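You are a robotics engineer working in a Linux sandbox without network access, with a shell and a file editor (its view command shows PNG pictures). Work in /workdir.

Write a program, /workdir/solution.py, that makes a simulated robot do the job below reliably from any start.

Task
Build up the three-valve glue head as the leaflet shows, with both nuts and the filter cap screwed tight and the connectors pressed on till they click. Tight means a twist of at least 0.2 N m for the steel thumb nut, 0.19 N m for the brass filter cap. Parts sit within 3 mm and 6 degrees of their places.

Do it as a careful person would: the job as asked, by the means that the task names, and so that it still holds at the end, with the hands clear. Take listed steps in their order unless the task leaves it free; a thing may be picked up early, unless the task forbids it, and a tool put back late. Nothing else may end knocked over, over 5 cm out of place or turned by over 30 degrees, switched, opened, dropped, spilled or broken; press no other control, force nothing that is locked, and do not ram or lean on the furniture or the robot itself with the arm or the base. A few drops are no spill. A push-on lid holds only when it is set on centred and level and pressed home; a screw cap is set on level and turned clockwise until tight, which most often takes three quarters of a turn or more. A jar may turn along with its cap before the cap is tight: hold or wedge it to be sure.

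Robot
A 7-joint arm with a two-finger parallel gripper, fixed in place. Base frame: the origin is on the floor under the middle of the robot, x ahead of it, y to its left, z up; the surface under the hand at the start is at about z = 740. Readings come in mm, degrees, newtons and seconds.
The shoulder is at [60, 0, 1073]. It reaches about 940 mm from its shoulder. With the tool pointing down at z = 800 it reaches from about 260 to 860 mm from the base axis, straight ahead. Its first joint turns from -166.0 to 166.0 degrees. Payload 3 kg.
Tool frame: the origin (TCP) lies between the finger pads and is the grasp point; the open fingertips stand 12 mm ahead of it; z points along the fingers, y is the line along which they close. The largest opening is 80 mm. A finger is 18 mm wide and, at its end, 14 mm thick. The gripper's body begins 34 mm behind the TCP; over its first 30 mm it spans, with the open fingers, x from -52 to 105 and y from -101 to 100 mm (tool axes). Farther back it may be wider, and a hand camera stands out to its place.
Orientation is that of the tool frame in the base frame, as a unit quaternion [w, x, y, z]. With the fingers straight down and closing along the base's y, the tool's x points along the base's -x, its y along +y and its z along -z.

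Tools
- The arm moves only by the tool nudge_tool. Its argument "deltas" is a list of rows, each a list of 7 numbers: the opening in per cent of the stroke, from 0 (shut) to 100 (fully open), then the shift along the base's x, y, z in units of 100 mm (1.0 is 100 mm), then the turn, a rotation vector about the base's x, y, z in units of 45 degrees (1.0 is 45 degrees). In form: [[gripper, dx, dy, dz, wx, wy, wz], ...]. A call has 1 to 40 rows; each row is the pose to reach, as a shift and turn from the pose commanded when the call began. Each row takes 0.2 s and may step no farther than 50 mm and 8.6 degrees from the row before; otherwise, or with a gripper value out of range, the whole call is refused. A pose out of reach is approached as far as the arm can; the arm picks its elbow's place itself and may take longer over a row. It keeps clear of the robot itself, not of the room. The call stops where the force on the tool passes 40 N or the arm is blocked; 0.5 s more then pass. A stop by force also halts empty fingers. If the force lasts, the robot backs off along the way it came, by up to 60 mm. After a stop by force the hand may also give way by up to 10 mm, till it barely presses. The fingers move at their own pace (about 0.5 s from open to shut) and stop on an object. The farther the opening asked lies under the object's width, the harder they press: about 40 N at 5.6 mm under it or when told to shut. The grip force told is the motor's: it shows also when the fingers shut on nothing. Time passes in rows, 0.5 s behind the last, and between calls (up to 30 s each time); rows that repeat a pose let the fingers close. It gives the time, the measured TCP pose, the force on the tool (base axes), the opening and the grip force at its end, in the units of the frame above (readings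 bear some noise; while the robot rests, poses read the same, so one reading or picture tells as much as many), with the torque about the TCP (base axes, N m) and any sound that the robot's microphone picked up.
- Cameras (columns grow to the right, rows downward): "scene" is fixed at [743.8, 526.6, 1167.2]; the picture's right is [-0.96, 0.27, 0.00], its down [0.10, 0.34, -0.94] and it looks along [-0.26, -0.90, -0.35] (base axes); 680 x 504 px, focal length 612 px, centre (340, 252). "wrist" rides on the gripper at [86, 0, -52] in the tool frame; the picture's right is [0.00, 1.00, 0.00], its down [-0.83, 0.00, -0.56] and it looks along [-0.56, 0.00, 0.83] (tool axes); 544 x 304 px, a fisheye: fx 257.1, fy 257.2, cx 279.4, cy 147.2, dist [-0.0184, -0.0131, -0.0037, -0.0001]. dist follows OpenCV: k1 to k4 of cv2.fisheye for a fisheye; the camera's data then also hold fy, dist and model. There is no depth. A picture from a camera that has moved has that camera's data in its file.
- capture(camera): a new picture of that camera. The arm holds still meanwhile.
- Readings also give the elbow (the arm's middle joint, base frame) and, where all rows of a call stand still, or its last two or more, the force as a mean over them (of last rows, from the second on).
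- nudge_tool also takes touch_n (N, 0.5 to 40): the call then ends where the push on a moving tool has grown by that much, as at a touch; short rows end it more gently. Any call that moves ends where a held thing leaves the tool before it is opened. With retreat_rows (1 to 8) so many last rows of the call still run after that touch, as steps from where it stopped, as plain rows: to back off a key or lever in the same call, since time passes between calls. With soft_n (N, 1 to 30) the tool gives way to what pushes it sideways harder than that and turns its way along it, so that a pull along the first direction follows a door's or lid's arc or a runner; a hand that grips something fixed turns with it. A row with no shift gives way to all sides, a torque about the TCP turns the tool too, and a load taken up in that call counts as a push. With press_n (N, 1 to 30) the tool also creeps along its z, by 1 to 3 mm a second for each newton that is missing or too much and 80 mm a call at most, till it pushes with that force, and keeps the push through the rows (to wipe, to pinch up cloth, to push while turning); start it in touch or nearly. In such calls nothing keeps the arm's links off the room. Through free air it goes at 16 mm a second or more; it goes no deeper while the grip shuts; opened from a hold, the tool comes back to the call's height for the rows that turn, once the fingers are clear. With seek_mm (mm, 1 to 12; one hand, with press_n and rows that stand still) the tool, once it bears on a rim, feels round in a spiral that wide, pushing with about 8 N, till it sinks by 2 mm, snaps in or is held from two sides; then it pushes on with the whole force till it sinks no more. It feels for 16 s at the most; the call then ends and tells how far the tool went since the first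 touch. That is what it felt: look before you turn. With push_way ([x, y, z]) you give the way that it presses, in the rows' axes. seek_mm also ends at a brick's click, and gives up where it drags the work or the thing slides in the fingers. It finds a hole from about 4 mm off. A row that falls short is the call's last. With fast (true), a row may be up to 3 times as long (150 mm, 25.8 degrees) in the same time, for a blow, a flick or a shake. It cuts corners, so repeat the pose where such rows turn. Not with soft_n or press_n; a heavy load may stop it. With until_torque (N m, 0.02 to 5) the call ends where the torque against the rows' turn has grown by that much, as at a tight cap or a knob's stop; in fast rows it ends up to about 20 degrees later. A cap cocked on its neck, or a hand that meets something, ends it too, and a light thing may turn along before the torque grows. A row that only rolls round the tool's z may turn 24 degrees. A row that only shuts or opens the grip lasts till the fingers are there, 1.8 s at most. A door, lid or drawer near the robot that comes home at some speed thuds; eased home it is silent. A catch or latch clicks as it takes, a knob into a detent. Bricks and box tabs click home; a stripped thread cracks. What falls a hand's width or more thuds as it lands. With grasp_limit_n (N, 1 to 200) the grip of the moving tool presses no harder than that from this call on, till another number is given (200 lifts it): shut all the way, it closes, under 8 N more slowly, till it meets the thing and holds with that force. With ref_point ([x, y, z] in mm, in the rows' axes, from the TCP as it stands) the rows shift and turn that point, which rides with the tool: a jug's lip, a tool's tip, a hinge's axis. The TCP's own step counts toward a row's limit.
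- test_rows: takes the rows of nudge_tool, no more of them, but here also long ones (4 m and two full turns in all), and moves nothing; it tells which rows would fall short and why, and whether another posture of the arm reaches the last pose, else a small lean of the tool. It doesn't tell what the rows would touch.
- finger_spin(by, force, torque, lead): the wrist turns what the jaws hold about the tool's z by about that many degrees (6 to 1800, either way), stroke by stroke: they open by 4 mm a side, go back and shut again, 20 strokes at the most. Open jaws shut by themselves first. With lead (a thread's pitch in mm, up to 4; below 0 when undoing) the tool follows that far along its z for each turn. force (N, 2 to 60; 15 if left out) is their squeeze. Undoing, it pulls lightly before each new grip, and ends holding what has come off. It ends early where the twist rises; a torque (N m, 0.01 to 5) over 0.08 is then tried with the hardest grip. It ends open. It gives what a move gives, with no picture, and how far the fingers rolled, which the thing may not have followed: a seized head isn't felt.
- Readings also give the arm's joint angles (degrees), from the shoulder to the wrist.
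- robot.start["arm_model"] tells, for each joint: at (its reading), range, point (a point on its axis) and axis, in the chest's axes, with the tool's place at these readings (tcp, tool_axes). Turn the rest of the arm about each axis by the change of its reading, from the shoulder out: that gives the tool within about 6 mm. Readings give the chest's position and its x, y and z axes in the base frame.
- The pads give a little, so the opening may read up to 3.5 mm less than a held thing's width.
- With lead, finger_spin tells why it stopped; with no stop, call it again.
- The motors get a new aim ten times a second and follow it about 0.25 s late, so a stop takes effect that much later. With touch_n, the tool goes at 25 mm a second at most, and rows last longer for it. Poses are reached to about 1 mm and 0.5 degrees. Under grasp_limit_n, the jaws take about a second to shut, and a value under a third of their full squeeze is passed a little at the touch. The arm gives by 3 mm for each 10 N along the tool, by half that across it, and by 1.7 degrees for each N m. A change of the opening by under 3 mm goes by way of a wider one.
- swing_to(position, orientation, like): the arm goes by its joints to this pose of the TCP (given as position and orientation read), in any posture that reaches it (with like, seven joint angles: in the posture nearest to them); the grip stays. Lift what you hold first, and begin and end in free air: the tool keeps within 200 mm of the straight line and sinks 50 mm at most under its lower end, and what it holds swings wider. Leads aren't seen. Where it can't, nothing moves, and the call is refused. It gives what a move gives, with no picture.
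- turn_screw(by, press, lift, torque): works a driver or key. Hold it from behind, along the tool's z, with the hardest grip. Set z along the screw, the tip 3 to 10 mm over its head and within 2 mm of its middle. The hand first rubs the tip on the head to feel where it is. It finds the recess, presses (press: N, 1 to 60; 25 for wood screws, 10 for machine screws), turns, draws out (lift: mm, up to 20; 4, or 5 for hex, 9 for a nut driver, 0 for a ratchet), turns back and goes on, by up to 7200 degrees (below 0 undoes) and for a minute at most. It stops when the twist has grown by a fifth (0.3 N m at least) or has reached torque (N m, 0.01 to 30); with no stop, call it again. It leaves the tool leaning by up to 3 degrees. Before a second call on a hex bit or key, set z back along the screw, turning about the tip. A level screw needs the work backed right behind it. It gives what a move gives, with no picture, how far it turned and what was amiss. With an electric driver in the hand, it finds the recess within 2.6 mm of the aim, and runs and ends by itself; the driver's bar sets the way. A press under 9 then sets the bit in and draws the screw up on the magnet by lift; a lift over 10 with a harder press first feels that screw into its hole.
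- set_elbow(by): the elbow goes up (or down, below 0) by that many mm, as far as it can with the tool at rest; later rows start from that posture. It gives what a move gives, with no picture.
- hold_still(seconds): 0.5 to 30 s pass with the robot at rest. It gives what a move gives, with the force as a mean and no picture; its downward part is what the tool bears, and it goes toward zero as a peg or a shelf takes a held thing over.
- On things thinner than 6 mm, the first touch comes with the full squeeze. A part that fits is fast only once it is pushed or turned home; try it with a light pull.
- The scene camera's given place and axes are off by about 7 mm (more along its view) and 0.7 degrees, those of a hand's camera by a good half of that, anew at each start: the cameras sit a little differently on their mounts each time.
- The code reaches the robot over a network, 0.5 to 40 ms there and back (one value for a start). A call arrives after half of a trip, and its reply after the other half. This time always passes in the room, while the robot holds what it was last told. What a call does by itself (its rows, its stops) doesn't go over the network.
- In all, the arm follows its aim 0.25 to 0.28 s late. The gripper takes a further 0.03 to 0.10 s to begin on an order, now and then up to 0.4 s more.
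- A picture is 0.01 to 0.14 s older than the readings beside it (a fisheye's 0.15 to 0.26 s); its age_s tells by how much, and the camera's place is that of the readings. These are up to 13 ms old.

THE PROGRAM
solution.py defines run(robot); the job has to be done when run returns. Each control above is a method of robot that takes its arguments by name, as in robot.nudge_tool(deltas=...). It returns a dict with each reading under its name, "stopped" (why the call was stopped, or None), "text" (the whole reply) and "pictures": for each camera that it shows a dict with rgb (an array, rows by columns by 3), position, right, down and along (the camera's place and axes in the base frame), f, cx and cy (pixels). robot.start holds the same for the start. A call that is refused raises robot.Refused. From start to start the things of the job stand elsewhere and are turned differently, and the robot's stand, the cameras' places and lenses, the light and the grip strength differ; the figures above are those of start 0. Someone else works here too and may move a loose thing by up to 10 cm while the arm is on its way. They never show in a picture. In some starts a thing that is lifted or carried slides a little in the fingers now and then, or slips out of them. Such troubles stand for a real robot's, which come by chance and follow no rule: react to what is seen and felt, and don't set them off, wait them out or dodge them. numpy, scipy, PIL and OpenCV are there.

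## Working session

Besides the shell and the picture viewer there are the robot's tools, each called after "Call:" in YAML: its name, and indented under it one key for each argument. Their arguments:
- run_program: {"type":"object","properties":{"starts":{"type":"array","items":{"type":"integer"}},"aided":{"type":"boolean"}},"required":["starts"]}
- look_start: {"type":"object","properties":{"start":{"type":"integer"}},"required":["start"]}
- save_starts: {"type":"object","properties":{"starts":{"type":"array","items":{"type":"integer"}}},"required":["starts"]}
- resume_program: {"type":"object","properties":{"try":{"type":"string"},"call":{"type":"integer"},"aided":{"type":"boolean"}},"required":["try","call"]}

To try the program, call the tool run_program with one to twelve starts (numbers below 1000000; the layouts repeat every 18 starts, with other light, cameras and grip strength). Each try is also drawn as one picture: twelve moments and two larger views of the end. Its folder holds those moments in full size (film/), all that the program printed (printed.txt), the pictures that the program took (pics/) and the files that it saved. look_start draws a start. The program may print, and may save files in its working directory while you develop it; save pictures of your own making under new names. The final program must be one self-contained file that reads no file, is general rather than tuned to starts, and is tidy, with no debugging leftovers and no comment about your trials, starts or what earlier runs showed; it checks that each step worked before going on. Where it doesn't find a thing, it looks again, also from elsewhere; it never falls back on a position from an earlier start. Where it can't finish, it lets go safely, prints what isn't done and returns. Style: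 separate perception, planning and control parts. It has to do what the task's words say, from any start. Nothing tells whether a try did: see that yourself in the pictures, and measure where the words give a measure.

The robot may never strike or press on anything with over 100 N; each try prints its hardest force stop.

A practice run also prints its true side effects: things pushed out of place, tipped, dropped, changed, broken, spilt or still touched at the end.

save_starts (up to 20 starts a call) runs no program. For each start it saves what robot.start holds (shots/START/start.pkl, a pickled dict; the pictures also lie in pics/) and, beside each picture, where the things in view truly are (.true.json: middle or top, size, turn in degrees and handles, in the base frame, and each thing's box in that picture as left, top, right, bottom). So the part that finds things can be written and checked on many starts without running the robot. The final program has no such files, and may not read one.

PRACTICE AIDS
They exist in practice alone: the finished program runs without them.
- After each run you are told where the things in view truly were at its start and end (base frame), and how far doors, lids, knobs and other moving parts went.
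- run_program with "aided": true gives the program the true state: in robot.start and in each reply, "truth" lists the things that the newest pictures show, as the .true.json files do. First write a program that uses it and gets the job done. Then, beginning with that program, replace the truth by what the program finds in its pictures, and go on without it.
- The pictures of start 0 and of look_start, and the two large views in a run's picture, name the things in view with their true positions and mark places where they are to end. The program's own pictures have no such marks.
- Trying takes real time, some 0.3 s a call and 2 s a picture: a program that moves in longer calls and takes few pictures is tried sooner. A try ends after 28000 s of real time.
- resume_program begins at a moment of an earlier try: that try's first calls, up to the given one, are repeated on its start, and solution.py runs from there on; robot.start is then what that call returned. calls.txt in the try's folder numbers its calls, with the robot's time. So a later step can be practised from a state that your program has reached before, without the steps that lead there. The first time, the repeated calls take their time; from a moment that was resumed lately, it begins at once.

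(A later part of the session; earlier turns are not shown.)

```bash
cd /workdir/dev; cat p1_core.py p2_kit.py
```

```text
"""Builds the three-valve glue head of the leaflet.

Lengths are in mm, angles in degrees, forces in N; poses are 4x4 matrices in the base frame.
The parts of this file: geometry, the models of the kit, perception, planning, control, the job.
"""
import copy
import functools
import itertools
import re

import cv2
import numpy as np
from scipy import ndimage
from scipy.spatial.transform import Rotation

# ----------------------------------------------------------------------------------------------
# Geometry
# ----------------------------------------------------------------------------------------------

X, Y, Z = np.eye(3)


def unit(v):
    v = np.asarray(v, float)
    return v / (np.linalg.norm(v, axis=-1, keepdims=True) + 1e-12)


def shift(x=0.0, y=0.0, z=0.0):
    pose = np.eye(4)
    pose[:3, 3] = x, y, z
    return pose


def turn(axis, degrees):
    pose = np.eye(4)
    pose[:3, :3] = cv2.Rodrigues(np.radians(np.asarray(axis, float) * degrees))[0]
    return pose


def inverse(pose):
    out = np.eye(4)
    out[:3, :3] = pose[:3, :3].T
    out[:3, 3] = -pose[:3, 3] @ pose[:3, :3]
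    return out


def apply(pose, points):
    return np.asarray(points, float) @ pose[:3, :3].T + pose[:3, 3]


def nudged(pose, twist):
    """The pose after a shift and a turn (six numbers) in its own axes."""
    return pose @ shift(*twist[:3]) @ turn(twist[3:], 1.0)


def twist_of(pose):
    return np.r_[pose[:3, 3], Rotation.from_matrix(pose[:3, :3]).as_rotvec(degrees=True)]


def gap(a, b):
    """Shift and rotation vector, in base axes, that lead from pose a to pose b."""
    spin = Rotation.from_matrix(b[:3, :3] @ a[:3, :3].T).as_rotvec(degrees=True)
    return b[:3, 3] - a[:3, 3], spin


def between(a, b, share):
    move, spin = gap(a, b)
    pose = turn(spin, share) @ a
    pose[:3, 3] = a[:3, 3] + move * share
    return pose


def yaw_of(pose):
    return bearing(pose[:3, 0])


def bearing(point):
    return float(np.degrees(np.arctan2(point[1], point[0])))


def tilt_of(pose):
    return angle_between(pose[:3, 2], Z)


def angle_between(a, b):
    return float(np.degrees(np.arccos(np.clip(unit(a) @ unit(b), -1, 1))))


def wrap(degrees, period=360.0):
    return (degrees + period / 2) % period - period / 2


def lattice(*axes):
    """All combinations of the values along each axis, one point to a row."""
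    return np.stack(np.meshgrid(*axes, indexing='ij'), -1).reshape(-1, len(axes)).astype(float)


def distance(a, b):
    return float(np.linalg.norm(a[:3, 3] - b[:3, 3]))


class Solid:
    """A convex body: its bounding planes, its corners and sample points on its edges.

    An edge sample is a row of point, tangent and the normals of the two faces that meet there.
    """
    SIDES = 12

    def __init__(self, frame, planes=(), corners=(), edges=(), mantle=None):
        self.planes = np.reshape(planes, (-1, 4)) @ (inverse(frame) * np.outer((1, 1, 1, -1), (1, 1, 1, -1)))
        self.corners = apply(frame, np.reshape(corners, (-1, 3)))
        self.edges = np.concatenate([np.zeros((0, 4, 3)), *edges]) @ frame[:3, :3].T
        self.edges[:, 0] += frame[:3, 3]
        self.mantle = mantle and (frame, *mantle)


def box(x0, x1, y0, y1, z0, z1, step=3.0, edges='all', frame=np.eye(4)):
    low, high = np.array([x0, y0, z0], float), np.array([x1, y1, z1], float)
    planes = np.array([[*a, h] for a, h in zip(np.eye(3), high)]
                      + [[*-a, -l] for a, l in zip(np.eye(3), low)])
    samples = []
    for along in range(3):
        a, b = [k for k in range(3) if k != along]
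        count = max(2, int((high[along] - low[along]) / step))
        for sa, sb in itertools.product((-1, 1), repeat=2):
            if edges == 'none' or (edges == 'top' and (b, sb) != (2, 1)):
                continue
            rows = np.zeros((count, 4, 3))
            rows[:, 0, along] = np.linspace(low[along], high[along], count + 2)[1:-1]
            rows[:, 0, a] = high[a] if sa > 0 else low[a]
            rows[:, 0, b] = high[b] if sb > 0 else low[b]
            rows[:, 1, along], rows[:, 2, a], rows[:, 3, b] = 1, sa, sb
            samples.append(rows)
    corners = np.array(list(itertools.product((x0, x1), (y0, y1), (z0, z1))), float)
    return Solid(frame, np.resize(planes, (Solid.SIDES + 2, 4)), corners, samples)


def spokes(count):
    angles = (np.arange(count) + 0.5) * 2 * np.pi / count
    return np.stack([np.cos(angles), np.sin(angles), 0 * angles], 1)


def circle_samples(radius, z, face, wall):
    out = spokes(int(np.clip(2.2 * radius, 10, 36)))
    flat = face * Z + 0 * out
    return np.stack([radius * out + z * Z, np.cross(Z, out), flat, out if wall else flat], 1)


def rod(radius, z0, z1, frame=np.eye(4), rims=(True, True), sides=True):
    """A cylinder along the z of its frame; rims and sides tell which outlines show in pictures."""
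    offsets = np.r_[np.full(Solid.SIDES, radius * np.cos(np.pi / Solid.SIDES)), z1, -z0]
    planes = np.c_[np.vstack([spokes(Solid.SIDES), Z, -Z]), offsets]
    corners = np.vstack([radius * spokes(16) + z * Z for z in (z0, z1)])
    samples = [circle_samples(radius, z, face, True) for z, face, shown in zip((z0, z1), (-1, 1), rims) if shown]
    return Solid(frame, planes, corners, samples, (radius, z0, z1) if sides else None)


def rim(radius, z, frame=np.eye(4), face=1):
    """The edge of a hole or a spot on a flat face."""
    return Solid(frame, edges=[circle_samples(radius, z, face, False)])


class Shape:
    """A rigid thing made of convex solids."""

    def __init__(self, *solids):
        self.solids = [s for s in solids if len(s.planes)]
        self.planes = np.array([s.planes for s in self.solids])
        self.corners = np.vstack([s.corners for s in self.solids])
        self.edges = np.concatenate([s.edges for s in solids])
        self.mantles = [s.mantle for s in solids if s.mantle]
        ends = np.cumsum([len(s.corners) for s in self.solids])
        self.spans = [slice(a, b) for a, b in zip([0, *ends], ends)]
        self.middle = (self.corners.min(0) + self.corners.max(0)) / 2
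        self.sizes = np.sort(np.ptp(self.corners, axis=0))
        self.radius = np.linalg.norm(self.corners - self.middle, axis=1).max()

    def outline(self, eye):
        """Points and tangents of the edges that face the eye, in the shape's own frame."""
        facing = np.einsum('nkj,nj->nk', self.edges[:, 2:], unit(eye - self.edges[:, 0])).max(1) > 0.02
        points, tangents = [self.edges[facing, 0]], [self.edges[facing, 1]]
        for frame, radius, z0, z1 in self.mantles:
            level = apply(inverse(frame), eye) * (1, 1, 0)
            near = radius / (np.linalg.norm(level) + 1e-9)
            if near < 0.8:
                heights = np.linspace(z0, z1, max(2, int((z1 - z0) / 2.5)) + 2)[1:-1, None] * Z
                for side in (-1, 1):
                    foot = near * unit(level) + side * np.sqrt(1 - near ** 2) * np.cross(Z, unit(level))
                    points.append(apply(frame, radius * foot + heights))
                    tangents.append(np.tile(frame[:3, 2], (len(heights), 1)))
        return np.vstack(points), np.vstack(tangents)

    def hides(self, eye, points, margin=-0.25):
        """Which points lie behind this shape (grown by margin), all in the shape's own frame."""
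        sight = eye - points
        length = np.linalg.norm(sight, axis=1)
        sight = sight / length[:, None]
        along = ((self.middle - points) * sight).sum(1)
        aside = np.linalg.norm(self.middle - points - along[:, None] * sight, axis=1)
        near = np.flatnonzero((aside < self.radius + abs(margin)) & (along > -self.radius))
        hidden = np.zeros(len(points), bool)
        if len(near):
            normals = self.planes[..., :3].reshape(-1, 3).T
            slack = self.planes[..., 3].ravel() + margin - points[near] @ normals
            rate = sight[near] @ normals + 1e-9
            size = (len(near), *self.planes.shape[:2])
            cross = (slack / rate).reshape(size)
            leaving = (rate > 0).reshape(size)
            enter = np.where(leaving, 0, cross).max(2).clip(0)
            leave = np.minimum(np.where(leaving, cross, np.inf).min(2), length[near, None])
            hidden[near] = (leave > enter + 0.05).any(1)
        return hidden

    def clearance(self, points):
        """About how far the points (own frame) are from the shape; below 0 inside it."""
        heights = np.einsum('nj,skj->nsk', points, self.planes[..., :3]) - self.planes[..., 3]
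        return heights.max(2).min(1)


class Body:
    """A shape at a pose."""

    def __init__(self, kind, pose, shape=None):
        self.kind = kind
        self.pose = pose
        self.shape = shape or SHAPES[kind]

    @property
    def place(self):
        return self.pose[:3, 3]

    @property
    def middle(self):
        return apply(self.pose, self.shape.middle)

    @property
    def points(self):
        return apply(self.pose, np.vstack([self.shape.corners, self.shape.edges[:, 0]]))

    def hides(self, eye, points, margin=-0.25):
        back = inverse(self.pose)
        return self.shape.hides(apply(back, eye), apply(back, points), margin)

    def clearance(self, points):
        """About how far the nearest of the points is from the body; below 0 inside it."""
        return self.shape.clearance(apply(inverse(self.pose), points)).min()


# ----------------------------------------------------------------------------------------------
# The kit and the hand
#
# A part's frame has its origin in the middle of its foot, with z up as it is fitted. The manifold's
# origin is on the table under valve 2, with x toward the filter port and y away from its front.
# ----------------------------------------------------------------------------------------------

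TABLE = 740.0
VALVES = (-65.0, 0.0, 65.0)
STUDS = (-32.5, 32.5)
PORT = 132.0
DECK = 56.0
RACK_SLOTS = [shift(x, 0, 4) for x in (-45, 0, 45)]
SOCKET = shift(0, -31, 10)
GLAND = shift(z=13.9) @ turn(X, 90)
THREAD_LEAD = 1.5
FINGER = 14.5
LEAFLET_HALF_WIDTH, LEAFLET_LEAN = 213.3, turn(X, -27.7)

SHAPES = {
    'manifold': Shape(
        box(-93, 157, -23, 23, 32, 56.3, edges='top'), box(-93, 157, -20, 20, 0, 32, edges='none'),
        box(-124, 188, -34.5, 34.5, 0, 3, step=6),
        *[rod(3.9, 56, 126.3, shift(x), rims=(False, True)) for x in STUDS],
        *[rod(6.3, 56, 68, shift(x)) for x in VALVES], *[rim(3.5, 68, shift(x)) for x in VALVES],
        rod(15.6, 56, 68, shift(PORT)), rim(11.4, 68, shift(PORT))),
    'screws': Shape(*[rod(4.5, 3, 6.5, shift(*spot)) for spot in lattice((-111, 175.5), (-24, 24))]),
    'deck': Shape(box(-93, 157, -23, 23, 0, 0.3)),
    'leaflet': Shape(box(-LEAFLET_HALF_WIDTH, LEAFLET_HALF_WIDTH, 0, 2, 0, 305, step=10, frame=LEAFLET_LEAN),
                     box(-LEAFLET_HALF_WIDTH, LEAFLET_HALF_WIDTH, 2, 175, 0, 1, edges='none')),
    'rack': Shape(box(-69.2, 69.2, -18, 18, 0, 28.6)),
    'seal': Shape(rod(12.9, 0, 8), rim(7.9, 8), rim(7.9, 0, face=-1)),
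    'plunger': Shape(rod(6, 24.5, 49, rims=(True, False)), rod(4.45, 49, 50.3, rims=(False, True), sides=False),
                     rod(6, 31.6, 42.5, sides=False), rod(2, 6, 24.5, rims=(False, False)),
                     rod(0.8, 0, 6, rims=(False, False), sides=False)),
    'tube': Shape(rod(13.9, 0, 6.1), rod(9.4, 6, 37.8), rod(4, 37.8, 48.4, rims=(True, False)),
                  rod(2.2, 48.4, 51.2, rims=(False, True), sides=False)),
    'coil': Shape(box(-16.8, 16.8, -16.8, 16.8, 0, 34.1), rim(10.1, 34.1), rim(10.1, 0, face=-1),
                  box(-10.8, 10.8, -42.7, -16.8, 0, 9.9), box(-6.1, 6.1, -34.7, -27.3, 9.9, 15.8, step=2)),
    'bar': Shape(box(-78.9, 78.9, -11.9, 11.9, 0, 9.8), *[rim(5.1, 9.8, shift(x)) for x in VALVES],
                 *[rim(4.7, 9.8, shift(x)) for x in STUDS]),
    'nut': Shape(rod(13.4, 6.1, 15.6), rim(4.3, 15.6), rod(7.6, 0, 6.1, rims=(True, False)), rim(4.3, 0, face=-1)),
    'connector': Shape(box(-10.8, 10.8, -10.7, 10.7, 1, 23.5), box(-10, 10, -10, 10, 0, 1, edges='none'), rim(2.5, 25),
                       rod(6.2, 10.7, 16.5, GLAND), rod(5.7, 16.5, 19.3, GLAND, rims=(False, False)),
                       rod(4.1, 19.3, 20.7, GLAND, rims=(False, True), sides=False)),
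    'filter': Shape(rod(10.4, 0, 46.2), rim(7.9, 46.2)),
    'cap': Shape(rod(19.9, 0, 39.8), rod(16.6, 39.8, 43, rims=(False, True), sides=False), rim(16, 0, face=-1)),
}

# The colour that fills a thing's silhouette, and the colour that is not to be seen right round it.
COLOURS = {'deck': ('white', 'white'), 'rack': ('white', 'white'),
           'seal': ('blue', 'blue'), 'bar': ('red', 'red'), 'tube': ('brass', 'brass'), 'cap': ('brass', 'brass'),
           'coil': ('thing', 'grey'), 'connector': ('grey', 'grey'), 'nut': ('grey', 'grey'),
           'filter': ('steel', 'grey'), 'plunger': ('steel', 'grey')}

# Marks that tell which way round a thing stands: the connector's gland and the coil's contact, as colour and spots.
MARKS = {'connector': ('dark', apply(GLAND, np.vstack([r * spokes(8) + z * Z
                                                       for r, z in ((2.5, 20.8), (5.8, 18), (6.3, 14))]))),
         'coil': ('brass', lattice((-4, -2, 0, 2, 4), (-33, -31, -29), [16]))}

# After how many degrees about its z a thing is the same again; 0 for round things.
PERIODS = {'deck': 180, 'rack': 180, 'bar': 180, 'coil': 360, 'connector': 360}


class Grip:
    """Where the pads may bite: a point of the part, the hand's turn about its z, the width there, and a cost.

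    axial: the pads bear on its top and its foot, which serves to move a part that stands on edge.
    """

    def __init__(self, point, yaw, width, cost=0.0, axial=False):
        self.frame = shift(*point) @ turn(Z, yaw) @ turn(X, 90 * axial)
        self.width, self.cost, self.axial = width, cost, axial


class Part:
    """How a kind of part is fitted and handled.

    seats: its places on the manifold. mouth: how far over its seat it first meets what guides it.
    lies: turns into its other rests. thread: how far over its seat it comes to rest before it is turned.
    """

    def __init__(self, name, seats, mouth, grips, lies=(), squeeze=35.0, thread=0.0):
        self.name, self.seats, self.mouth, self.grips = name, seats, mouth, grips
        self.lies, self.squeeze, self.thread = list(lies), squeeze, thread


ON_SIDES = [turn(Y, 90), turn(Y, -90), turn(X, -90)]
UPSIDE_DOWN = turn(Y, 180)

# In the order of the leaflet.
PARTS = {
    'seal': Part('seal', [shift(x, 0, DECK) for x in VALVES], 12,
                 [Grip((0, 0, 7), 0, 25.8), Grip((0, 0, 4), 0, 8, 60, axial=True)], [turn(Y, 90)]),
    'plunger': Part('plunger needle', [shift(x, 0, 46) for x in VALVES], 22,
                    [Grip((0, 0, 38), 0, 12), Grip((0, 0, 45), 0, 12, 25)], [turn(Y, 90)]),
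    'tube': Part('core tube', [shift(x, 0, 64) for x in VALVES], 32,
                 [Grip((0, 0, 27), 0, 18.8), Grip((0, 0, 34), 0, 18.8, 25)], [turn(Y, 96.5)]),
    'coil': Part('valve coil', [shift(x, 0, 70) for x in VALVES], 34,
                 [*[Grip((0, 0, z), yaw, 33.6, cost) for yaw in (0, 180) for z, cost in ((26, 0), (30, 10))],
                  *[Grip((0, 0, 22), yaw, 33.6) for yaw in (90, 270)]], [*ON_SIDES, UPSIDE_DOWN, turn(X, 137)]),
    'bar': Part('clamp bar', [shift(0, 0, 104)], 22,
                [*[Grip((x, 0, 7.5), 0, 23.8, abs(x)) for x in (0, -16, 16, -50, 50, -68, 68)],
                 *[Grip((x, 0, 4.9), 0, 9.8, abs(x), axial=True) for x in (-16, 16, -50, 50)]], [turn(X, 90)]),
    'nut': Part('thumb nut', [shift(x, 0, 114) for x in STUDS], 12,
                [Grip((0, 0, 11.5), 0, 26.4), Grip((0, 0, 7.8), 0, 15.6, 60, axial=True)],
                [UPSIDE_DOWN, turn(Y, 90), turn(Y, 50)], thread=7.3),
    'connector': Part('connector', [shift(x, 0, 70) @ SOCKET for x in VALVES], 8,
                      [Grip((0, 0, 14), 90, 21.4), Grip((0, 0, 14), 270, 21.4, 15),
                       *[Grip((0, -4.9, 14), yaw, 31.2, 30) for yaw in (0, 180)]], [*ON_SIDES, UPSIDE_DOWN]),
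    'filter': Part('filter screen', [shift(PORT, 0, 44)], 24,
                   [Grip((0, 0, 34), 0, 21.2), Grip((0, 0, 42), 0, 21.2, 25)], [turn(Y, 90)], squeeze=20.0),
    'cap': Part('filter cap', [shift(PORT, 0, DECK)], 12,
                [Grip((0, 0, 35), 0, 39.8), Grip((0, 0, 22), 0, 39.8, 25), Grip((0, 0, 12), 0, 38.6, 25)],
                [turn(Y, 90), UPSIDE_DOWN], thread=5.0),
}
STEPS = [(kind, index) for kind, part in PARTS.items() for index in range(len(part.seats))]


def name_of(kind, index):
    return PARTS[kind].name + f' {index + 1}' * (len(PARTS[kind].seats) > 1)


class Rest:
    """A way for a thing to lie on a level: its turn from upright, its middle's height and the yaws to try."""

    def __init__(self, kind, spin=np.eye(4)):
        shape = SHAPES[kind]
        self.turn = spin
        self.height = -apply(spin, shape.corners - shape.middle)[:, 2].min()
        period = PERIODS.get(kind, 0) if abs(spin[2, 2]) > 0.99 else 360
        step = min(12.0, np.degrees(0.25 * shape.sizes[1] / shape.radius))
        self.yaws = np.linspace(0, period, int(period / step) + 1, endpoint=False)


def hand_shape(width):
    """The fingers and the underside of the gripper, a little too large, as they hide things."""
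    solids = [box(-24, 24, -102, 102, -100, -32, edges='none')]
    for side in (1, -1):
        solids.append(box(-10.5, 10.5, *sorted([side * (width / 2 - 1.5), side * (width / 2 + 16)]), -14, 13.5,
                          edges='none'))
        solids.append(box(-12, 12, *sorted([side * width / 2, side * (width / 2 + 28)]), -40, -10, edges='none'))
    return Shape(*solids)


def skin(x0, x1, y0, y1, z0, z1, pitch):
    """Points on the faces of a box."""
    low, high = np.array([x0, y0, z0]), np.array([x1, y1, z1])
    points = lattice(*[np.linspace(a, b, int(abs(b - a) / pitch) + 2) for a, b in zip(low, high)])
    return points[((points == low) | (points == high)).any(1)]


@functools.lru_cache(64)
def hand_points(width):
    """Points all over the hand in the tool frame: fingers, body, the box on its back, the camera and its arm."""
    finger = np.vstack([skin(-9, 9, 0, FINGER, -6, 12, 4), skin(-10, 10, 0, 21, -11, -6, 5),
                        skin(-10.5, 10.5, 0, 26.5, -34, -11, 6)]) + width / 2 * Y
    return np.vstack([finger, finger * (1, -1, 1), skin(-18.5, 18.5, -102, 102, -62, -31, 7),
                      skin(-32, 32, -102, 102, -105, -64, 12), skin(-53, -28, -16, 16, -80, -41, 6),
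                      skin(76, 113, -14, 14, -90, -44, 8), skin(31, 76, -8, 8, -105, -62, 10)])


def swept_points(*widths):
    """Points all over the hand with its fingers shut and at each of the widths: nothing may pass between them."""
    return np.unique(np.vstack([hand_points(round(width)) for width in (0, *widths)]), axis=0)
```

```bash
cd /workdir/dev; cat p5_plan.py p5b_grasp.py
```

```text
# ----------------------------------------------------------------------------------------------
# Planning: reach, room, routes and grasps
# ----------------------------------------------------------------------------------------------

SHOULDER = np.array([60.0, 0.0, 1073.0])
UPPER_ARM, FOREARM, WRIST_BACK, WRIST_ASIDE = 326.6, 392.8, 207.0, 88.0
DOWN = np.diag([-1.0, 1.0, -1.0, 1.0])
ROLL_RANGE = (-207.0, 117.0)
CEILING = TABLE + 520
BITE, SNUG, LEEWAY = 6.0, 8.0, 2.0

# The arm's outer links as balls: how far each lies along the forearm and along the sixth joint's axis from the wrist.
BALL_RADIUS = 53.0
FOREARM_BALLS = np.array([(0, -3), (0, 40), (0, 80), (60, 0), (60, 65), (120, 0), (120, 50), (180, 15), (240, 0)])


def stance_of(pose):
    """A tool pose as six numbers: its place, its lean from straight down and its roll, near the last joint's angle."""
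    along, joint = pose[:3, 2], Posture(pose).last_joint
    lean = unit([along[1], -along[0], 0]) * angle_between(along, -Z)
    roll = bearing(pose[:3, 3] - SHOULDER) - yaw_of(turn(lean, -1) @ pose @ DOWN)
    return np.r_[pose[:3, 3], lean[:2], joint + wrap(roll - joint)]


def pose_of(stance):
    yaw = bearing(stance[:3] - SHOULDER) - stance[5]
    return shift(*stance[:3]) @ turn([*stance[3:5], 0], 1) @ turn(Z, yaw) @ DOWN


class Posture:
    """The arm at a tool pose with its elbow up; or, given the last joint's reading, as it really stands.

    stretch: the distance from shoulder to wrist. bend: how much more steeply than the forearm the tool points down.
    """

    def __init__(self, pose, last_joint=None):
        along = pose[:3, 2]
        flange = pose[:3, 3] - WRIST_BACK * along
        ahead = unit(np.cross(along, np.cross(flange - SHOULDER, along)))
        for _ in range(3):
            line = flange - WRIST_ASIDE * ahead - SHOULDER
            stretch, out = np.linalg.norm(line), unit(line * (1, 1, 0))
            dip = np.arccos(np.clip((stretch ** 2 + FOREARM ** 2 - UPPER_ARM ** 2) / (2 * stretch * FOREARM), -1, 1))
            slope, pitch = bearing([line @ out, line[2]]) - np.degrees(dip) - 12, bearing([along @ out, along[2]])
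            angle = np.radians(max(slope, pitch + 15))
            forearm = np.cos(angle) * out + np.sin(angle) * Z
            ahead = unit(forearm - (forearm @ along) * along)
        if last_joint is not None:
            ahead = -(pose @ turn(Z, -last_joint))[:3, 0]
        wrist = flange - WRIST_ASIDE * ahead
        self.last_joint = wrap(45 - bearing(-ahead @ pose[:3, :3])) - 45
        self.stretch, self.bend = np.linalg.norm(wrist - SHOULDER), slope - pitch
        self.balls = np.vstack([wrist + FOREARM_BALLS @ [-forearm, np.cross(ahead, along)],
                                flange + np.outer((0, 40, 80), along)])


def strain(pose):
    """How awkward a tool pose is for the arm: 0 at ease, infinite out of reach."""
    posture = Posture(pose)
    stretch, bend, roll, twist = posture.stretch, posture.bend, posture.last_joint, abs(posture.last_joint + 45)
    if not (200 < stretch < UPPER_ARM + FOREARM - 1.5 and bend > -15 and ROLL_RANGE[0] < roll < ROLL_RANGE[1]):
        return np.inf
    excess = np.maximum(0, [260 - stretch, stretch - 690, stretch - 706, 15 - bend, twist - 115, twist - 142])
    return float(excess @ (0.5, 0.5, 2, 0.5, 0.25, 1.5))


class Room:
    """The heights of all that stands on and round the bench, as a map in the manifold's frame with 1 mm cells."""
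    LOW, SIZE = np.array([-800, -700]), (1600, 1300)
    MARGINS = {6: 0.0, 4: 4.0, 2: 16.0, 1: 30.0, 0: 45.0}
    TRAVEL_MARGIN, TALLEST_LOOSE = 10, 50.0
    ARM_MARGIN, LEAST_ARM_MARGIN = 35.0, 7.0
    BLOCKS = lattice(range(-22, 23), range(-22, 23)).astype(int)

    def __init__(self, frame, ground, bodies):
        self.frame, self.back = frame, inverse(frame)
        self.heights = cv2.resize(np.float32(ground), self.SIZE[::-1], interpolation=cv2.INTER_NEAREST)
        self.layers = {}
        for body in bodies:
            for solid in body.shape.solids:
                self.stamp(solid, self.back @ body.pose)

    def stamp(self, solid, pose):
        corners = apply(pose, solid.corners)
        spots = corners[:, :2] - self.LOW
        low = np.clip(np.floor(spots.min(0)).astype(int), 0, np.subtract(self.SIZE, 1))
        high = np.clip(np.ceil(spots.max(0)).astype(int) + 1, low + 1, self.SIZE)
        inside = np.zeros(high - low, np.uint8)
        cv2.fillConvexPoly(inside, cv2.convexHull(np.int32((spots - low)[:, ::-1] * 16)), 1, cv2.LINE_8, 4)
        x, y = np.ogrid[low[0]:high[0], low[1]:high[1]]
        roof = np.full(inside.shape, corners[:, 2].max())
        for plane in solid.planes:
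            normal = pose[:3, :3] @ plane[:3]
            if normal[2] > 0.3:
                offset = plane[3] + normal @ (pose[:3, 3] - (*self.LOW, 0))
                roof = np.minimum(roof, (offset - normal[0] * x - normal[1] * y) / normal[2])
        patch = self.heights[low[0]:high[0], low[1]:high[1]]
        np.maximum(patch, roof * inside, out=patch)

    def grown(self, margin):
        if margin not in self.layers:
            disc = cv2.getStructuringElement(cv2.MORPH_ELLIPSE, (2 * margin + 1,) * 2)
            self.layers[margin] = cv2.dilate(self.heights, disc)
        return self.layers[margin]

    def cloud(self, pose, points):
        """The map cells and the heights of points that ride with the tool."""
        local = apply(self.back @ pose, points)
        cells = np.clip((local[:, :2] - self.LOW + 0.5).astype(int), 0, np.subtract(self.SIZE, 1))
        return tuple(cells.T), local[:, 2]

    def support(self, points):
        """The height of what a thing would come to lie on at the points, not counting a graze."""
        return cv2.erode(self.heights, np.ones((3, 3), np.uint8))[self.cloud(np.eye(4), points)[0]]

    def coarse(self):
        return self.heights.reshape(self.SIZE[0] // 4, 4, -1, 4).max((1, 3))

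    def under(self, balls):
        """For each of the arm's balls and each 4 mm block round it: the level distance and the height over it."""
        local = apply(self.back, balls)
        blocks = ((local[:, None, :2] - self.LOW) // 4).astype(int) + self.BLOCKS
        tops = self.coarse[tuple(np.moveaxis(np.clip(blocks, 0, np.subtract(self.coarse.shape, 1)), 2, 0))]
        return 4 * np.hypot(*self.BLOCKS.T), local[:, 2:] - tops

    def arm_gap(self, balls):
        aside, over = self.under(balls)
        return np.hypot(aside, np.maximum(over, 0)).min() - BALL_RADIUS

    def cramp(self, pose, points):
        """A cost that grows as the way straight down to the pose gets narrow; infinite where it is blocked."""
        cells, heights = self.cloud(pose, points)
        cost = np.inf
        for margin in sorted(self.MARGINS):
            if (self.grown(margin)[cells] > heights).any():
                break
            cost = self.MARGINS[margin]
        gap = self.arm_gap(Posture(pose).balls) if cost < np.inf else 0
        return cost + 2 * max(0.0, self.ARM_MARGIN - gap) if gap > self.LEAST_ARM_MARGIN + 2 else np.inf

    def safe_height(self, pose, points):
        """The least height of the tool at which it can travel there, also over a part that was moved unseen."""
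        cells, heights = self.cloud(pose, points)
        hand = (np.maximum(self.grown(self.TRAVEL_MARGIN)[cells], self.TALLEST_LOOSE) - heights).max()
        aside, over = self.under(Posture(pose).balls)
        dome = (BALL_RADIUS + self.ARM_MARGIN) ** 2 - aside ** 2
        return pose[2, 3] + max(hand + self.TRAVEL_MARGIN, (np.sqrt(dome[dome > 0]) - over[:, dome > 0]).max())

    def ease(self, top, spots):
        """For spots on the table top (a mask with 5 mm cells): the room round them, and how handy they are."""
        heights, cells = self.heights[::5, ::5], tuple(np.array(self.cloud(np.eye(4), spots)[0]) // 5)
        room, headroom = (5 * cv2.distanceTransform(np.uint8(free), cv2.DIST_L2, 5)[cells]
                          for free in ((heights < 2) & top, heights < 110))
        awkward = np.maximum(0, abs(np.hypot(*(spots - SHOULDER)[:, :2].T) - 520) - 90)
        return room, np.minimum(room, 140) + 0.4 * np.minimum(headroom, 220) - 0.5 * awkward

    def clearings(self, top, near):
        """A few spots on the table top with much room round them and at an easy reach."""
        spots = apply(self.frame, np.pad(np.argwhere(top) * 5 + self.LOW, ((0, 0), (0, 1))))
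        room, merit = self.ease(top, spots)
        merit = np.where(room > 40, merit - 0.04 * np.linalg.norm(spots - near, axis=1), -np.inf)
        chosen = []
        while len(chosen) < 4 and merit.max(initial=-np.inf) > -np.inf:
            chosen.append(spots[merit.argmax()])
            merit[np.linalg.norm(spots - chosen[-1], axis=1) < 70] = -np.inf
        return chosen


def drawn_in(stance, pull):
    out = (stance[:3] - SHOULDER) * (1, 1, 0)
    return stance - np.r_[unit(out) * np.clip(np.linalg.norm(out) - 300, 0, pull), 0, 0, 0]


def route(start, goal, room, points):
    """Legs from start to goal: straight up, across no higher than need be, straight down. None if there is no way.

    Where the straight way across is blocked, it is drawn in toward the robot: in its middle, or all along.
    """
    a, b = stance_of(start), stance_of(goal)
    ways = [[a, b]]
    for pull in (80, 160, 260):
        ways += [[a, drawn_in((a + b) / 2, pull), b], [a, drawn_in(a, pull), drawn_in(b, pull), b]]
    for way in map(np.array, ways):
        steps = np.abs(np.diff(way, axis=0)).T
        marks = np.r_[0, np.cumsum(np.hypot(*steps[:2]) + 4 * np.hypot(*steps[3:5]) + 2 * steps[5])]
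        if marks[-1] < 6:
            return [[start, goal]]
        along = np.linspace(0, marks[-1], int(marks[-1] / 10) + 2)
        stances = np.transpose([np.interp(along, marks, column) for column in way.T])
        needs = np.array([room.safe_height(pose_of(s), points) for s in stances])
        slope = 0.7 * np.maximum(0, np.abs(along - along[:, None]) - 25)
        stances[:, 2] = np.maximum(stances[:, 2], (needs - slope).max(1))
        across = [pose_of(s) for s in stances]
        if stances[:, 2].max() < CEILING and all(np.isfinite(strain(p)) for p in across[2:-2]):
            return [[start, across[0]], across, [across[-1], goal]]
    return None


def outlook(camera, target, span, roll, pitch):
    """The tool pose from which the hand camera sees the target from so far off, clear of the fingers.

    camera: its pose in the tool frame. pitch: how far the hand tips to make it look more steeply down.
    """
    pose = turn(Z, bearing(target - SHOULDER) - roll) @ turn(Y, pitch) @ DOWN
    return shift(*target - apply(pose @ camera, span * unit([0, -0.08, 1]))) @ pose


def fanned(kind):
    """The turns about its z that leave a part the same."""
    return [turn(Z, yaw) for yaw in range(0, 360, PERIODS.get(kind, 5))]


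@functools.lru_cache(None)
def holds_of(kind):
    """Each way to hold a kind of part, as the tool's pose in its frame and the grip; from above first."""
    holds = []
    for lean, grip in itertools.product(sorted(range(-180, 180, 5), key=abs), PARTS[kind].grips):
        hold = grip.frame @ turn(Y, lean) @ DOWN @ shift(z=-BITE)
        if lean and grip.axial and kind not in PERIODS:
            continue
        if SHAPES[kind].clearance(apply(hold, hand_points(round(grip.width + SNUG)))).min() > LEEWAY:
            holds.append((hold, grip))
    return holds


def slant(pose):
    """The cost of a tool pose that leans, or whose fingers do not close along a level line."""
    lean, skew = angle_between(pose[:3, 2], -Z), abs(angle_between(pose[:3, 1], Z) - 90)
    return 0.6 * lean + 3 * skew if lean < 56 and skew < 16 else np.inf


def nearest_rest(kind, pose):
    """The rest into which a part settles from the pose, as its tilt, and how far it has to tip for that."""
    def tip(spin):
        return angle_between(spin[2, :3], pose[2, :3]) if kind in PERIODS else abs(tilt_of(spin) - tilt_of(pose))

    spin = min([np.eye(4)] * (kind != 'plunger') + PARTS[kind].lies, key=tip)
    return tilt_of(spin), tip(spin)


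class Grasp:
    """A pose of the tool at a part, with the opening of the fingers there and its cost."""

    def __init__(self, pose=None, opening=0, cost=np.inf):
        self.pose, self.opening, self.cost = pose, opening, cost


class Transfer:
    """One carry of a body: its grip, the tool's pose in its frame, and the grasps where it is taken and left."""

    def __init__(self, body=None, grip=None, hold=None, take=Grasp(), leave=Grasp()):
        self.body, self.grip, self.hold, self.take, self.leave = body, grip, hold, take, leave
        self.cost = take.cost + leave.cost


class Shove:
    """The shut fingertips bear on a point of a body and slide it along the table by the move."""
    OPENING = 2

    def __init__(self, body, contact, move):
        self.body, self.contact, self.move, self.start = body, contact, move, Grasp()

    def course(self, share=1.0):
        """The poses through which the body slides and turns over so much of the move."""
        shape, step, contact, poses = self.body.shape, share * self.move / 8, self.contact, [self.body.pose]
        for _ in range(8):
            lever = (contact - apply(poses[-1], shape.middle)) * (1, 1, 0)
            spin = np.degrees(np.cross(lever, step)[2] / (lever @ lever + (0.55 * shape.radius) ** 2))
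            poses.append(shift(*contact + step) @ turn(Z, spin) @ shift(*-contact) @ poses[-1])
            contact = contact + step
        return poses


def top_spots(body, inset):
    """The middle of the body's top, and spots all round it a little inside its edge."""
    top = body.points[body.points[:, 2] > body.points[:, 2].max() - 2]
    middle = np.r_[(top.min(0) + top.max(0))[:2] / 2, top[:, 2].max()]
    rays = (top[np.unique((top @ spokes(8).T).argmax(0))] - middle) * (1, 1, 0)
    lengths = np.linalg.norm(rays, axis=1)
    return [middle, *(middle + ray * max(0.6, 1 - inset / length) for ray, length in zip(rays, lengths) if length > 6)]


def skew_of(kind, grip, hold):
    """By how much the pads are out of square with the part's sides."""
    closing = hold[:3, 1]
    square = grip.frame[:3, 1] if kind in PERIODS or grip.axial else closing * (1, 1, 0)
    return 90 - abs(90 - angle_between(square, closing))


def fingertips(pose, width):
    """The height of the lowest corner of either finger's end, taken so far apart."""
    corners = apply(pose, lattice((-9, 9), (-1, 1), [12]) * (1, width / 2, 1))
    return corners[:, 2].reshape(2, 2).min(0)


class Planner:
    """Plans how a loose body gets to its seat. barred: tool poses that have proved to be out of reach."""
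    DETOUR = 200.0

    def __init__(self, bench, body, seat, barred):
        self.bench, self.body, self.seat, self.barred = bench, body, seat, barred
        self.kind, self.part = body.kind, PARTS[body.kind]
        self.room = bench.room(without=body)
        yaws = (0, 10, -10, 20, -20) if self.kind in PERIODS else (0,)
        self.skews = [lattice(yaws, cants) for cants in ((0,), (5, -5, 10, -10, 15, -15))]

    def plan(self):
        """A transfer straight to the seat, or else one that leaves the part lying better.

        There is none for a bar on its edge that can be tipped over where it is.
        """
        best = self.direct()
        return best if best.body or self.topples and self.shoving()[1] else self.aside()

    def aside(self):
        """A transfer to a clearing, gripped squarely if may be."""
        best = self.by_way_of_table(self.skews[0])
        return best if best.body else self.by_way_of_table(self.skews[1])

    def allows(self, pose):
        return not any(distance(pose, bar) < 30 and np.linalg.norm(gap(pose, bar)[1]) < 9 for bar in self.barred)

    def choose(self, options, width, plays, roll=-45.0, pull=0.03):
        """The best grasp among poses with their costs. plays: how much wider than the part the fingers may open."""
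        best = Grasp()
        options = [(cost + slant(pose), pose) for cost, pose in options]
        options = [(cost + strain(pose) + pull * abs(Posture(pose).last_joint - roll), pose)
                   for cost, pose in options if cost < np.inf]
        for cost, pose in sorted(options, key=lambda option: option[0]):
            if cost >= best.cost:
                break
            if self.allows(pose):
                for rank, play in enumerate(plays):
                    opening = round(width + play)
                    total = cost + 8 * rank + self.room.cramp(pose, hand_points(opening))
                    if total < best.cost and self.room.safe_height(pose, hand_points(opening)) < CEILING:
                        best = Grasp(pose, opening, total)
        return best

    def taking(self, hold, grip, skews=((0, 0),)):
        """The best grasp with the hold where the part is, and the hold that it gives with the fingertips kept clear.

        skews: by how much the hand may come askew to the part, turned about the upright and canted to one side.
        """
        best, floor = Grasp(), self.body.points[:, 2].min() + 1.8
        poses = [pose for pose in (self.body.pose @ spin @ hold for spin in fanned(self.kind)) if pose[2, 2] < -0.5]
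        for yaw, cant in skews:
            plays = (SNUG + 0.7 * abs(yaw) + 0.3 * abs(cant),) if yaw or cant else (2 * SNUG, SNUG)
            options = []
            for pose in poses if 4 * abs(yaw) + 3 * abs(cant) < best.cost else ():
                pivot = shift(*apply(pose, BITE * Z))
                pose = pivot @ turn(Z, yaw) @ turn(np.cross(pose[:3, 1], Z), cant) @ inverse(pivot) @ pose
                lift = max(0.0, floor - fingertips(pose, grip.width + plays[0] + 2 * FINGER).min())
                bites = fingertips(pose, grip.width).max() + lift < pivot[2, 3] - 1.5
                if bites and not (yaw and self.grazes(pose, grip.width + plays[0])):
                    options.append((grip.cost + 2 * lift + 4 * abs(yaw), shift(z=lift) @ pose))
            best = min(best, self.choose(options, grip.width, plays), key=lambda grasp: grasp.cost)
        return best, None if best.pose is None else inverse(self.body.pose) @ best.pose

    def grazes(self, pose, opening):
        points = apply(inverse(self.body.pose) @ pose, hand_points(round(opening)))
        return self.body.shape.clearance(points[np.linalg.norm(points, axis=1) < 90]).min() < LEEWAY / 2

    def seating(self, hold, grip, roll):
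        """The best grasp with which the part, so held, is put on its seat."""
        pressed = self.part.thread or self.kind == 'connector'
        if skew_of(self.kind, grip, hold) > 4 or pressed and angle_between(hold[:3, 2], -Z) > 2.5:
            return Grasp()
        options = [(0.0, self.seat @ spin @ hold) for spin in fanned(self.kind)]
        return self.choose(options, grip.width, (SNUG, SNUG - 3), *((-160.0, 0.15) if self.part.thread else (roll,)))

    def direct(self):
        best = Transfer()
        for hold, grip in holds_of(self.kind):
            if slant(hold) + grip.cost < best.cost:
                take, held = self.taking(hold, grip)
                if take.cost + slant(hold) < best.cost:
                    leave = self.seating(held, grip, stance_of(take.pose)[5])
                    best = min(best, Transfer(self.body, grip, held, take, leave), key=lambda t: t.cost)
        return best

    def lowerings(self, hold, grip):
        """Tool poses over the origin from which the part, so held, settles on a level, with their costs."""
        found = []
        for lean in range(-55, 56, 5):
            tool = turn(Y, lean) @ DOWN
            tilt, tip = nearest_rest(self.kind, tool @ inverse(hold))
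            height = -apply(tool @ inverse(hold), self.body.shape.corners)[:, 2].min()
            fall = max(0.0, 1.5 - height - apply(tool, hand_points(round(grip.width)))[:, 2].min())
            if fall < 9:
                cost = self.DETOUR + 150 * round(tilt / 90) + 3 * (tip + fall) + 200 * (tip > 21)
                found.append((cost, shift(z=height + fall) @ tool))
        return sorted(found, key=lambda option: option[0] + slant(option[1]))

    def laying(self, hold, grip):
        """The best grasp with which the part, so held, is set down where there is room, as upright as may be."""
        best = Grasp()
        for cost, tool in self.lowerings(hold, grip):
            if cost + slant(tool) < best.cost:
                poses = [(rank, shift(*spot) @ turn(Z, yaw) @ tool)
                         for rank, spot in enumerate(self.clearings) for yaw in range(0, 360, 15)]
                options = [(cost + 4 * rank + self.prospect(pose @ inverse(hold)), pose) for rank, pose in poses]
                leave = self.choose(options, grip.width, (2 * SNUG + skew_of(self.kind, grip, hold) / 3,))
                best = min(best, leave, key=lambda grasp: grasp.cost)
        return best

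    def proven_laying(self, hold, grip):
        """The best laying from which the part can then go straight to its seat; the best of all if there is none."""
        chooser = copy.copy(self)
        chooser.barred = list(self.barred)
        first = leave = chooser.laying(hold, grip)
        while leave.pose is not None and len(chooser.barred) < len(self.barred) + 16:
            if self.supposing(pose=leave.pose @ inverse(hold)).direct().body:
                return leave
            chooser.barred.append(leave.pose)
            leave = chooser.laying(hold, grip)
        return first

    def by_way_of_table(self, skews):
        options, best = [], Transfer()
        for hold, grip in holds_of(self.kind):
            take, held = self.taking(hold, grip, skews)
            for cost, tool in self.lowerings(held, grip)[:1] if take.cost < np.inf else ():
                options.append((take.cost + cost + slant(tool), grip, held, take))
        for least, grip, held, take in sorted(options, key=lambda option: option[0]):
            if least < best.cost:
                best = min(best, Transfer(self.body, grip, held, take, self.laying(held, grip)), key=lambda t: t.cost)
        return best

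    def within_grasp(self, limit=np.inf):
        return any(self.taking(hold, grip, skews)[0].cost < limit
                   for skews in self.skews for hold, grip in holds_of(self.kind))

    def supposing(self, bodies=None, pose=None):
        """A planner for the part among other bodies, or at another pose."""
        other = copy.copy(self)
        other.body = self.body if pose is None else Body(self.kind, pose)
        other.room = self.room if bodies is None else Room(self.room.frame, self.bench.ground, bodies)
        return other

    def hindrance(self):
        """The nearest loose part without which this one could be gripped, or None."""
        others = self.bench.besides(self.body)
        movable = [body for body in others if body in self.bench.loose and body.kind not in ('rack', 'plunger')]
        for body in sorted(movable, key=lambda body: distance(body.pose, self.body.pose)):
            rest = [other for other in others if other is not body]
            if distance(body.pose, self.body.pose) < 260 and self.supposing(rest).within_grasp():
                return body
        return None

    def easing(self):
        """A short push on the leaflet's near corner, back and inward, after which the part can be gripped; or None."""
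        leaflet = self.bench.leaflet
        side = np.sign(apply(inverse(leaflet.pose), self.body.middle)[0])
        spot = apply(leaflet.pose, (side * (LEAFLET_HALF_WIDTH - 20), -14, 5))
        shove = Shove(leaflet, spot, leaflet.pose[:3, :3] @ (-23 * side, 40, 0))
        moved = Body('leaflet', shove.course(0.85)[-1])
        rest = [body for body in self.bench.besides(self.body) if body is not leaflet]
        strayed = np.linalg.norm(moved.middle - self.bench.leaflet_home)
        if strayed < 42 and self.supposing([*rest, moved]).within_grasp():
            return shove if self.aim(shove, self.touches(spot), self.bench.room(without=leaflet)) else None
        return None

    def shoving(self, inset=12.0):
        """A drag on the part's top that takes it to where it can be gripped, or else to where there is more room.

        Also tells which of the two it is. A bar that stands on its edge is tipped over by it.
        """
        body, spots, fallback = self.body, top_spots(self.body, inset), None
        moves = [turn(Z, yaw_of(self.room.frame) + heading)[:3, 0] * length
                 for length, heading in lattice((20, 40, 80), range(0, 360, 30))]
        if self.topples:
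            moves = [side * 35 * unit(body.pose[:3, 2] * (1, 1, 0)) for side in (1, -1)]
        starts = [self.touches(spot + 1.5 * Z) for spot in spots]
        options = [(Shove(body, spot, move), poses) for spot, poses in zip(spots, starts) for move in moves if poses]
        goals = np.reshape([apply(shove.course()[-1], body.shape.middle) for shove, _ in options], (-1, 3))
        costs = [0.2 * np.linalg.norm(shove.move) + 0.5 * poses[0].cost for shove, poses in options]
        gains = self.room.ease(self.bench.top, goals)[1] - costs
        for k in np.argsort(-gains):
            shove, poses = options[k]
            rubs = [np.count_nonzero(self.room.grown(1)[self.room.cloud(pose @ inverse(body.pose), body.points)[0]] > 1)
                    for pose in shove.course()]
            if max(rubs) <= rubs[0] and not rubs[-1] and self.aim(shove, poses, self.room):
                there = self.supposing(pose=shove.course()[-1])
                if any(there.taking(hold, grip)[0].cost < 150 for hold, grip in holds_of(self.kind)):
                    return shove, True
                fallback = fallback or shove
        return fallback, False

    def touches(self, spot):
        """The best poses in which the lowest edge of the shut fingertips is at the spot."""
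        found, points = [], hand_points(Shove.OPENING)
        for lean, yaw in lattice(range(-54, 55, 3), range(0, 360, 10)):
            tool = turn(Z, yaw_of(self.room.frame) + yaw) @ turn(Y, lean) @ DOWN
            pose = shift(*spot - apply(tool, (-9 * np.sign(lean), 0, 12))) @ tool
            cost = slant(pose) + self.whole_room.cramp(pose, points)
            if cost < np.inf and self.allows(pose):
                found.append(Grasp(pose, Shove.OPENING, cost + strain(pose)))
        return sorted((start for start in found if start.cost < np.inf), key=lambda start: start.cost)[:30]

    @staticmethod
    def aim(shove, starts, room):
        """Gives the shove that start from which the hand has the most room on its way. False if there is none."""
        for start in starts:
            if start.cost < shove.start.cost:
                way = [shift(*share * shove.move) @ start.pose for share in np.linspace(0.1, 1, 7)]
                cost = start.cost + strain(way[-1]) + max(room.cramp(pose, hand_points(start.opening)) for pose in way)
                shove.start = min(shove.start, Grasp(start.pose, start.opening, cost), key=lambda grasp: grasp.cost)
        return shove.start.cost < np.inf

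    @property
    def topples(self):
        return self.kind == 'bar' and tilt_of(self.body.pose) > 70

    def whole_room(self):
        return self.bench.room()

    def clearings(self):
        return self.room.clearings(self.bench.top, self.body.place)

    def upright_holds(self):
        return [(hold, grip) for hold, grip in holds_of(self.kind)
                if slant(hold) < 1 and self.seating(hold, grip, -45.0).cost < np.inf]

    def prospect(self, pose):
        """How awkward it will be to take the part again from the pose."""
        if tilt_of(pose) > 45:
            tipping = shift(*pose[:3, 3]) @ turn(Z, bearing(pose[:3, 2])) @ turn(Y, 45) @ DOWN
            return min(100.0, strain(tipping))
        if self.kind not in PERIODS:
            return 0.0
        return min([100.0] + [grip.cost + strain(pose @ spin @ hold)
                              for hold, grip in self.upright_holds for spin in fanned(self.kind)])


def free_sweep(room, pose, points):
    """The longest span of rolls through which the upright hand turns at the pose without touching anything."""
    rolls = np.arange(-170.0, 81.0, 5.0)
    stance = stance_of(pose)[:5]
    free = [room.cramp(pose_of(np.r_[stance, roll]), points) <= Room.MARGINS[4] for roll in rolls]
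    labels, count = ndimage.label(free)
    if not count:
        return 0.0, 0.0
    span = rolls[labels == 1 + np.bincount(labels)[1:].argmax()]
    return span[0], span[-1]
```

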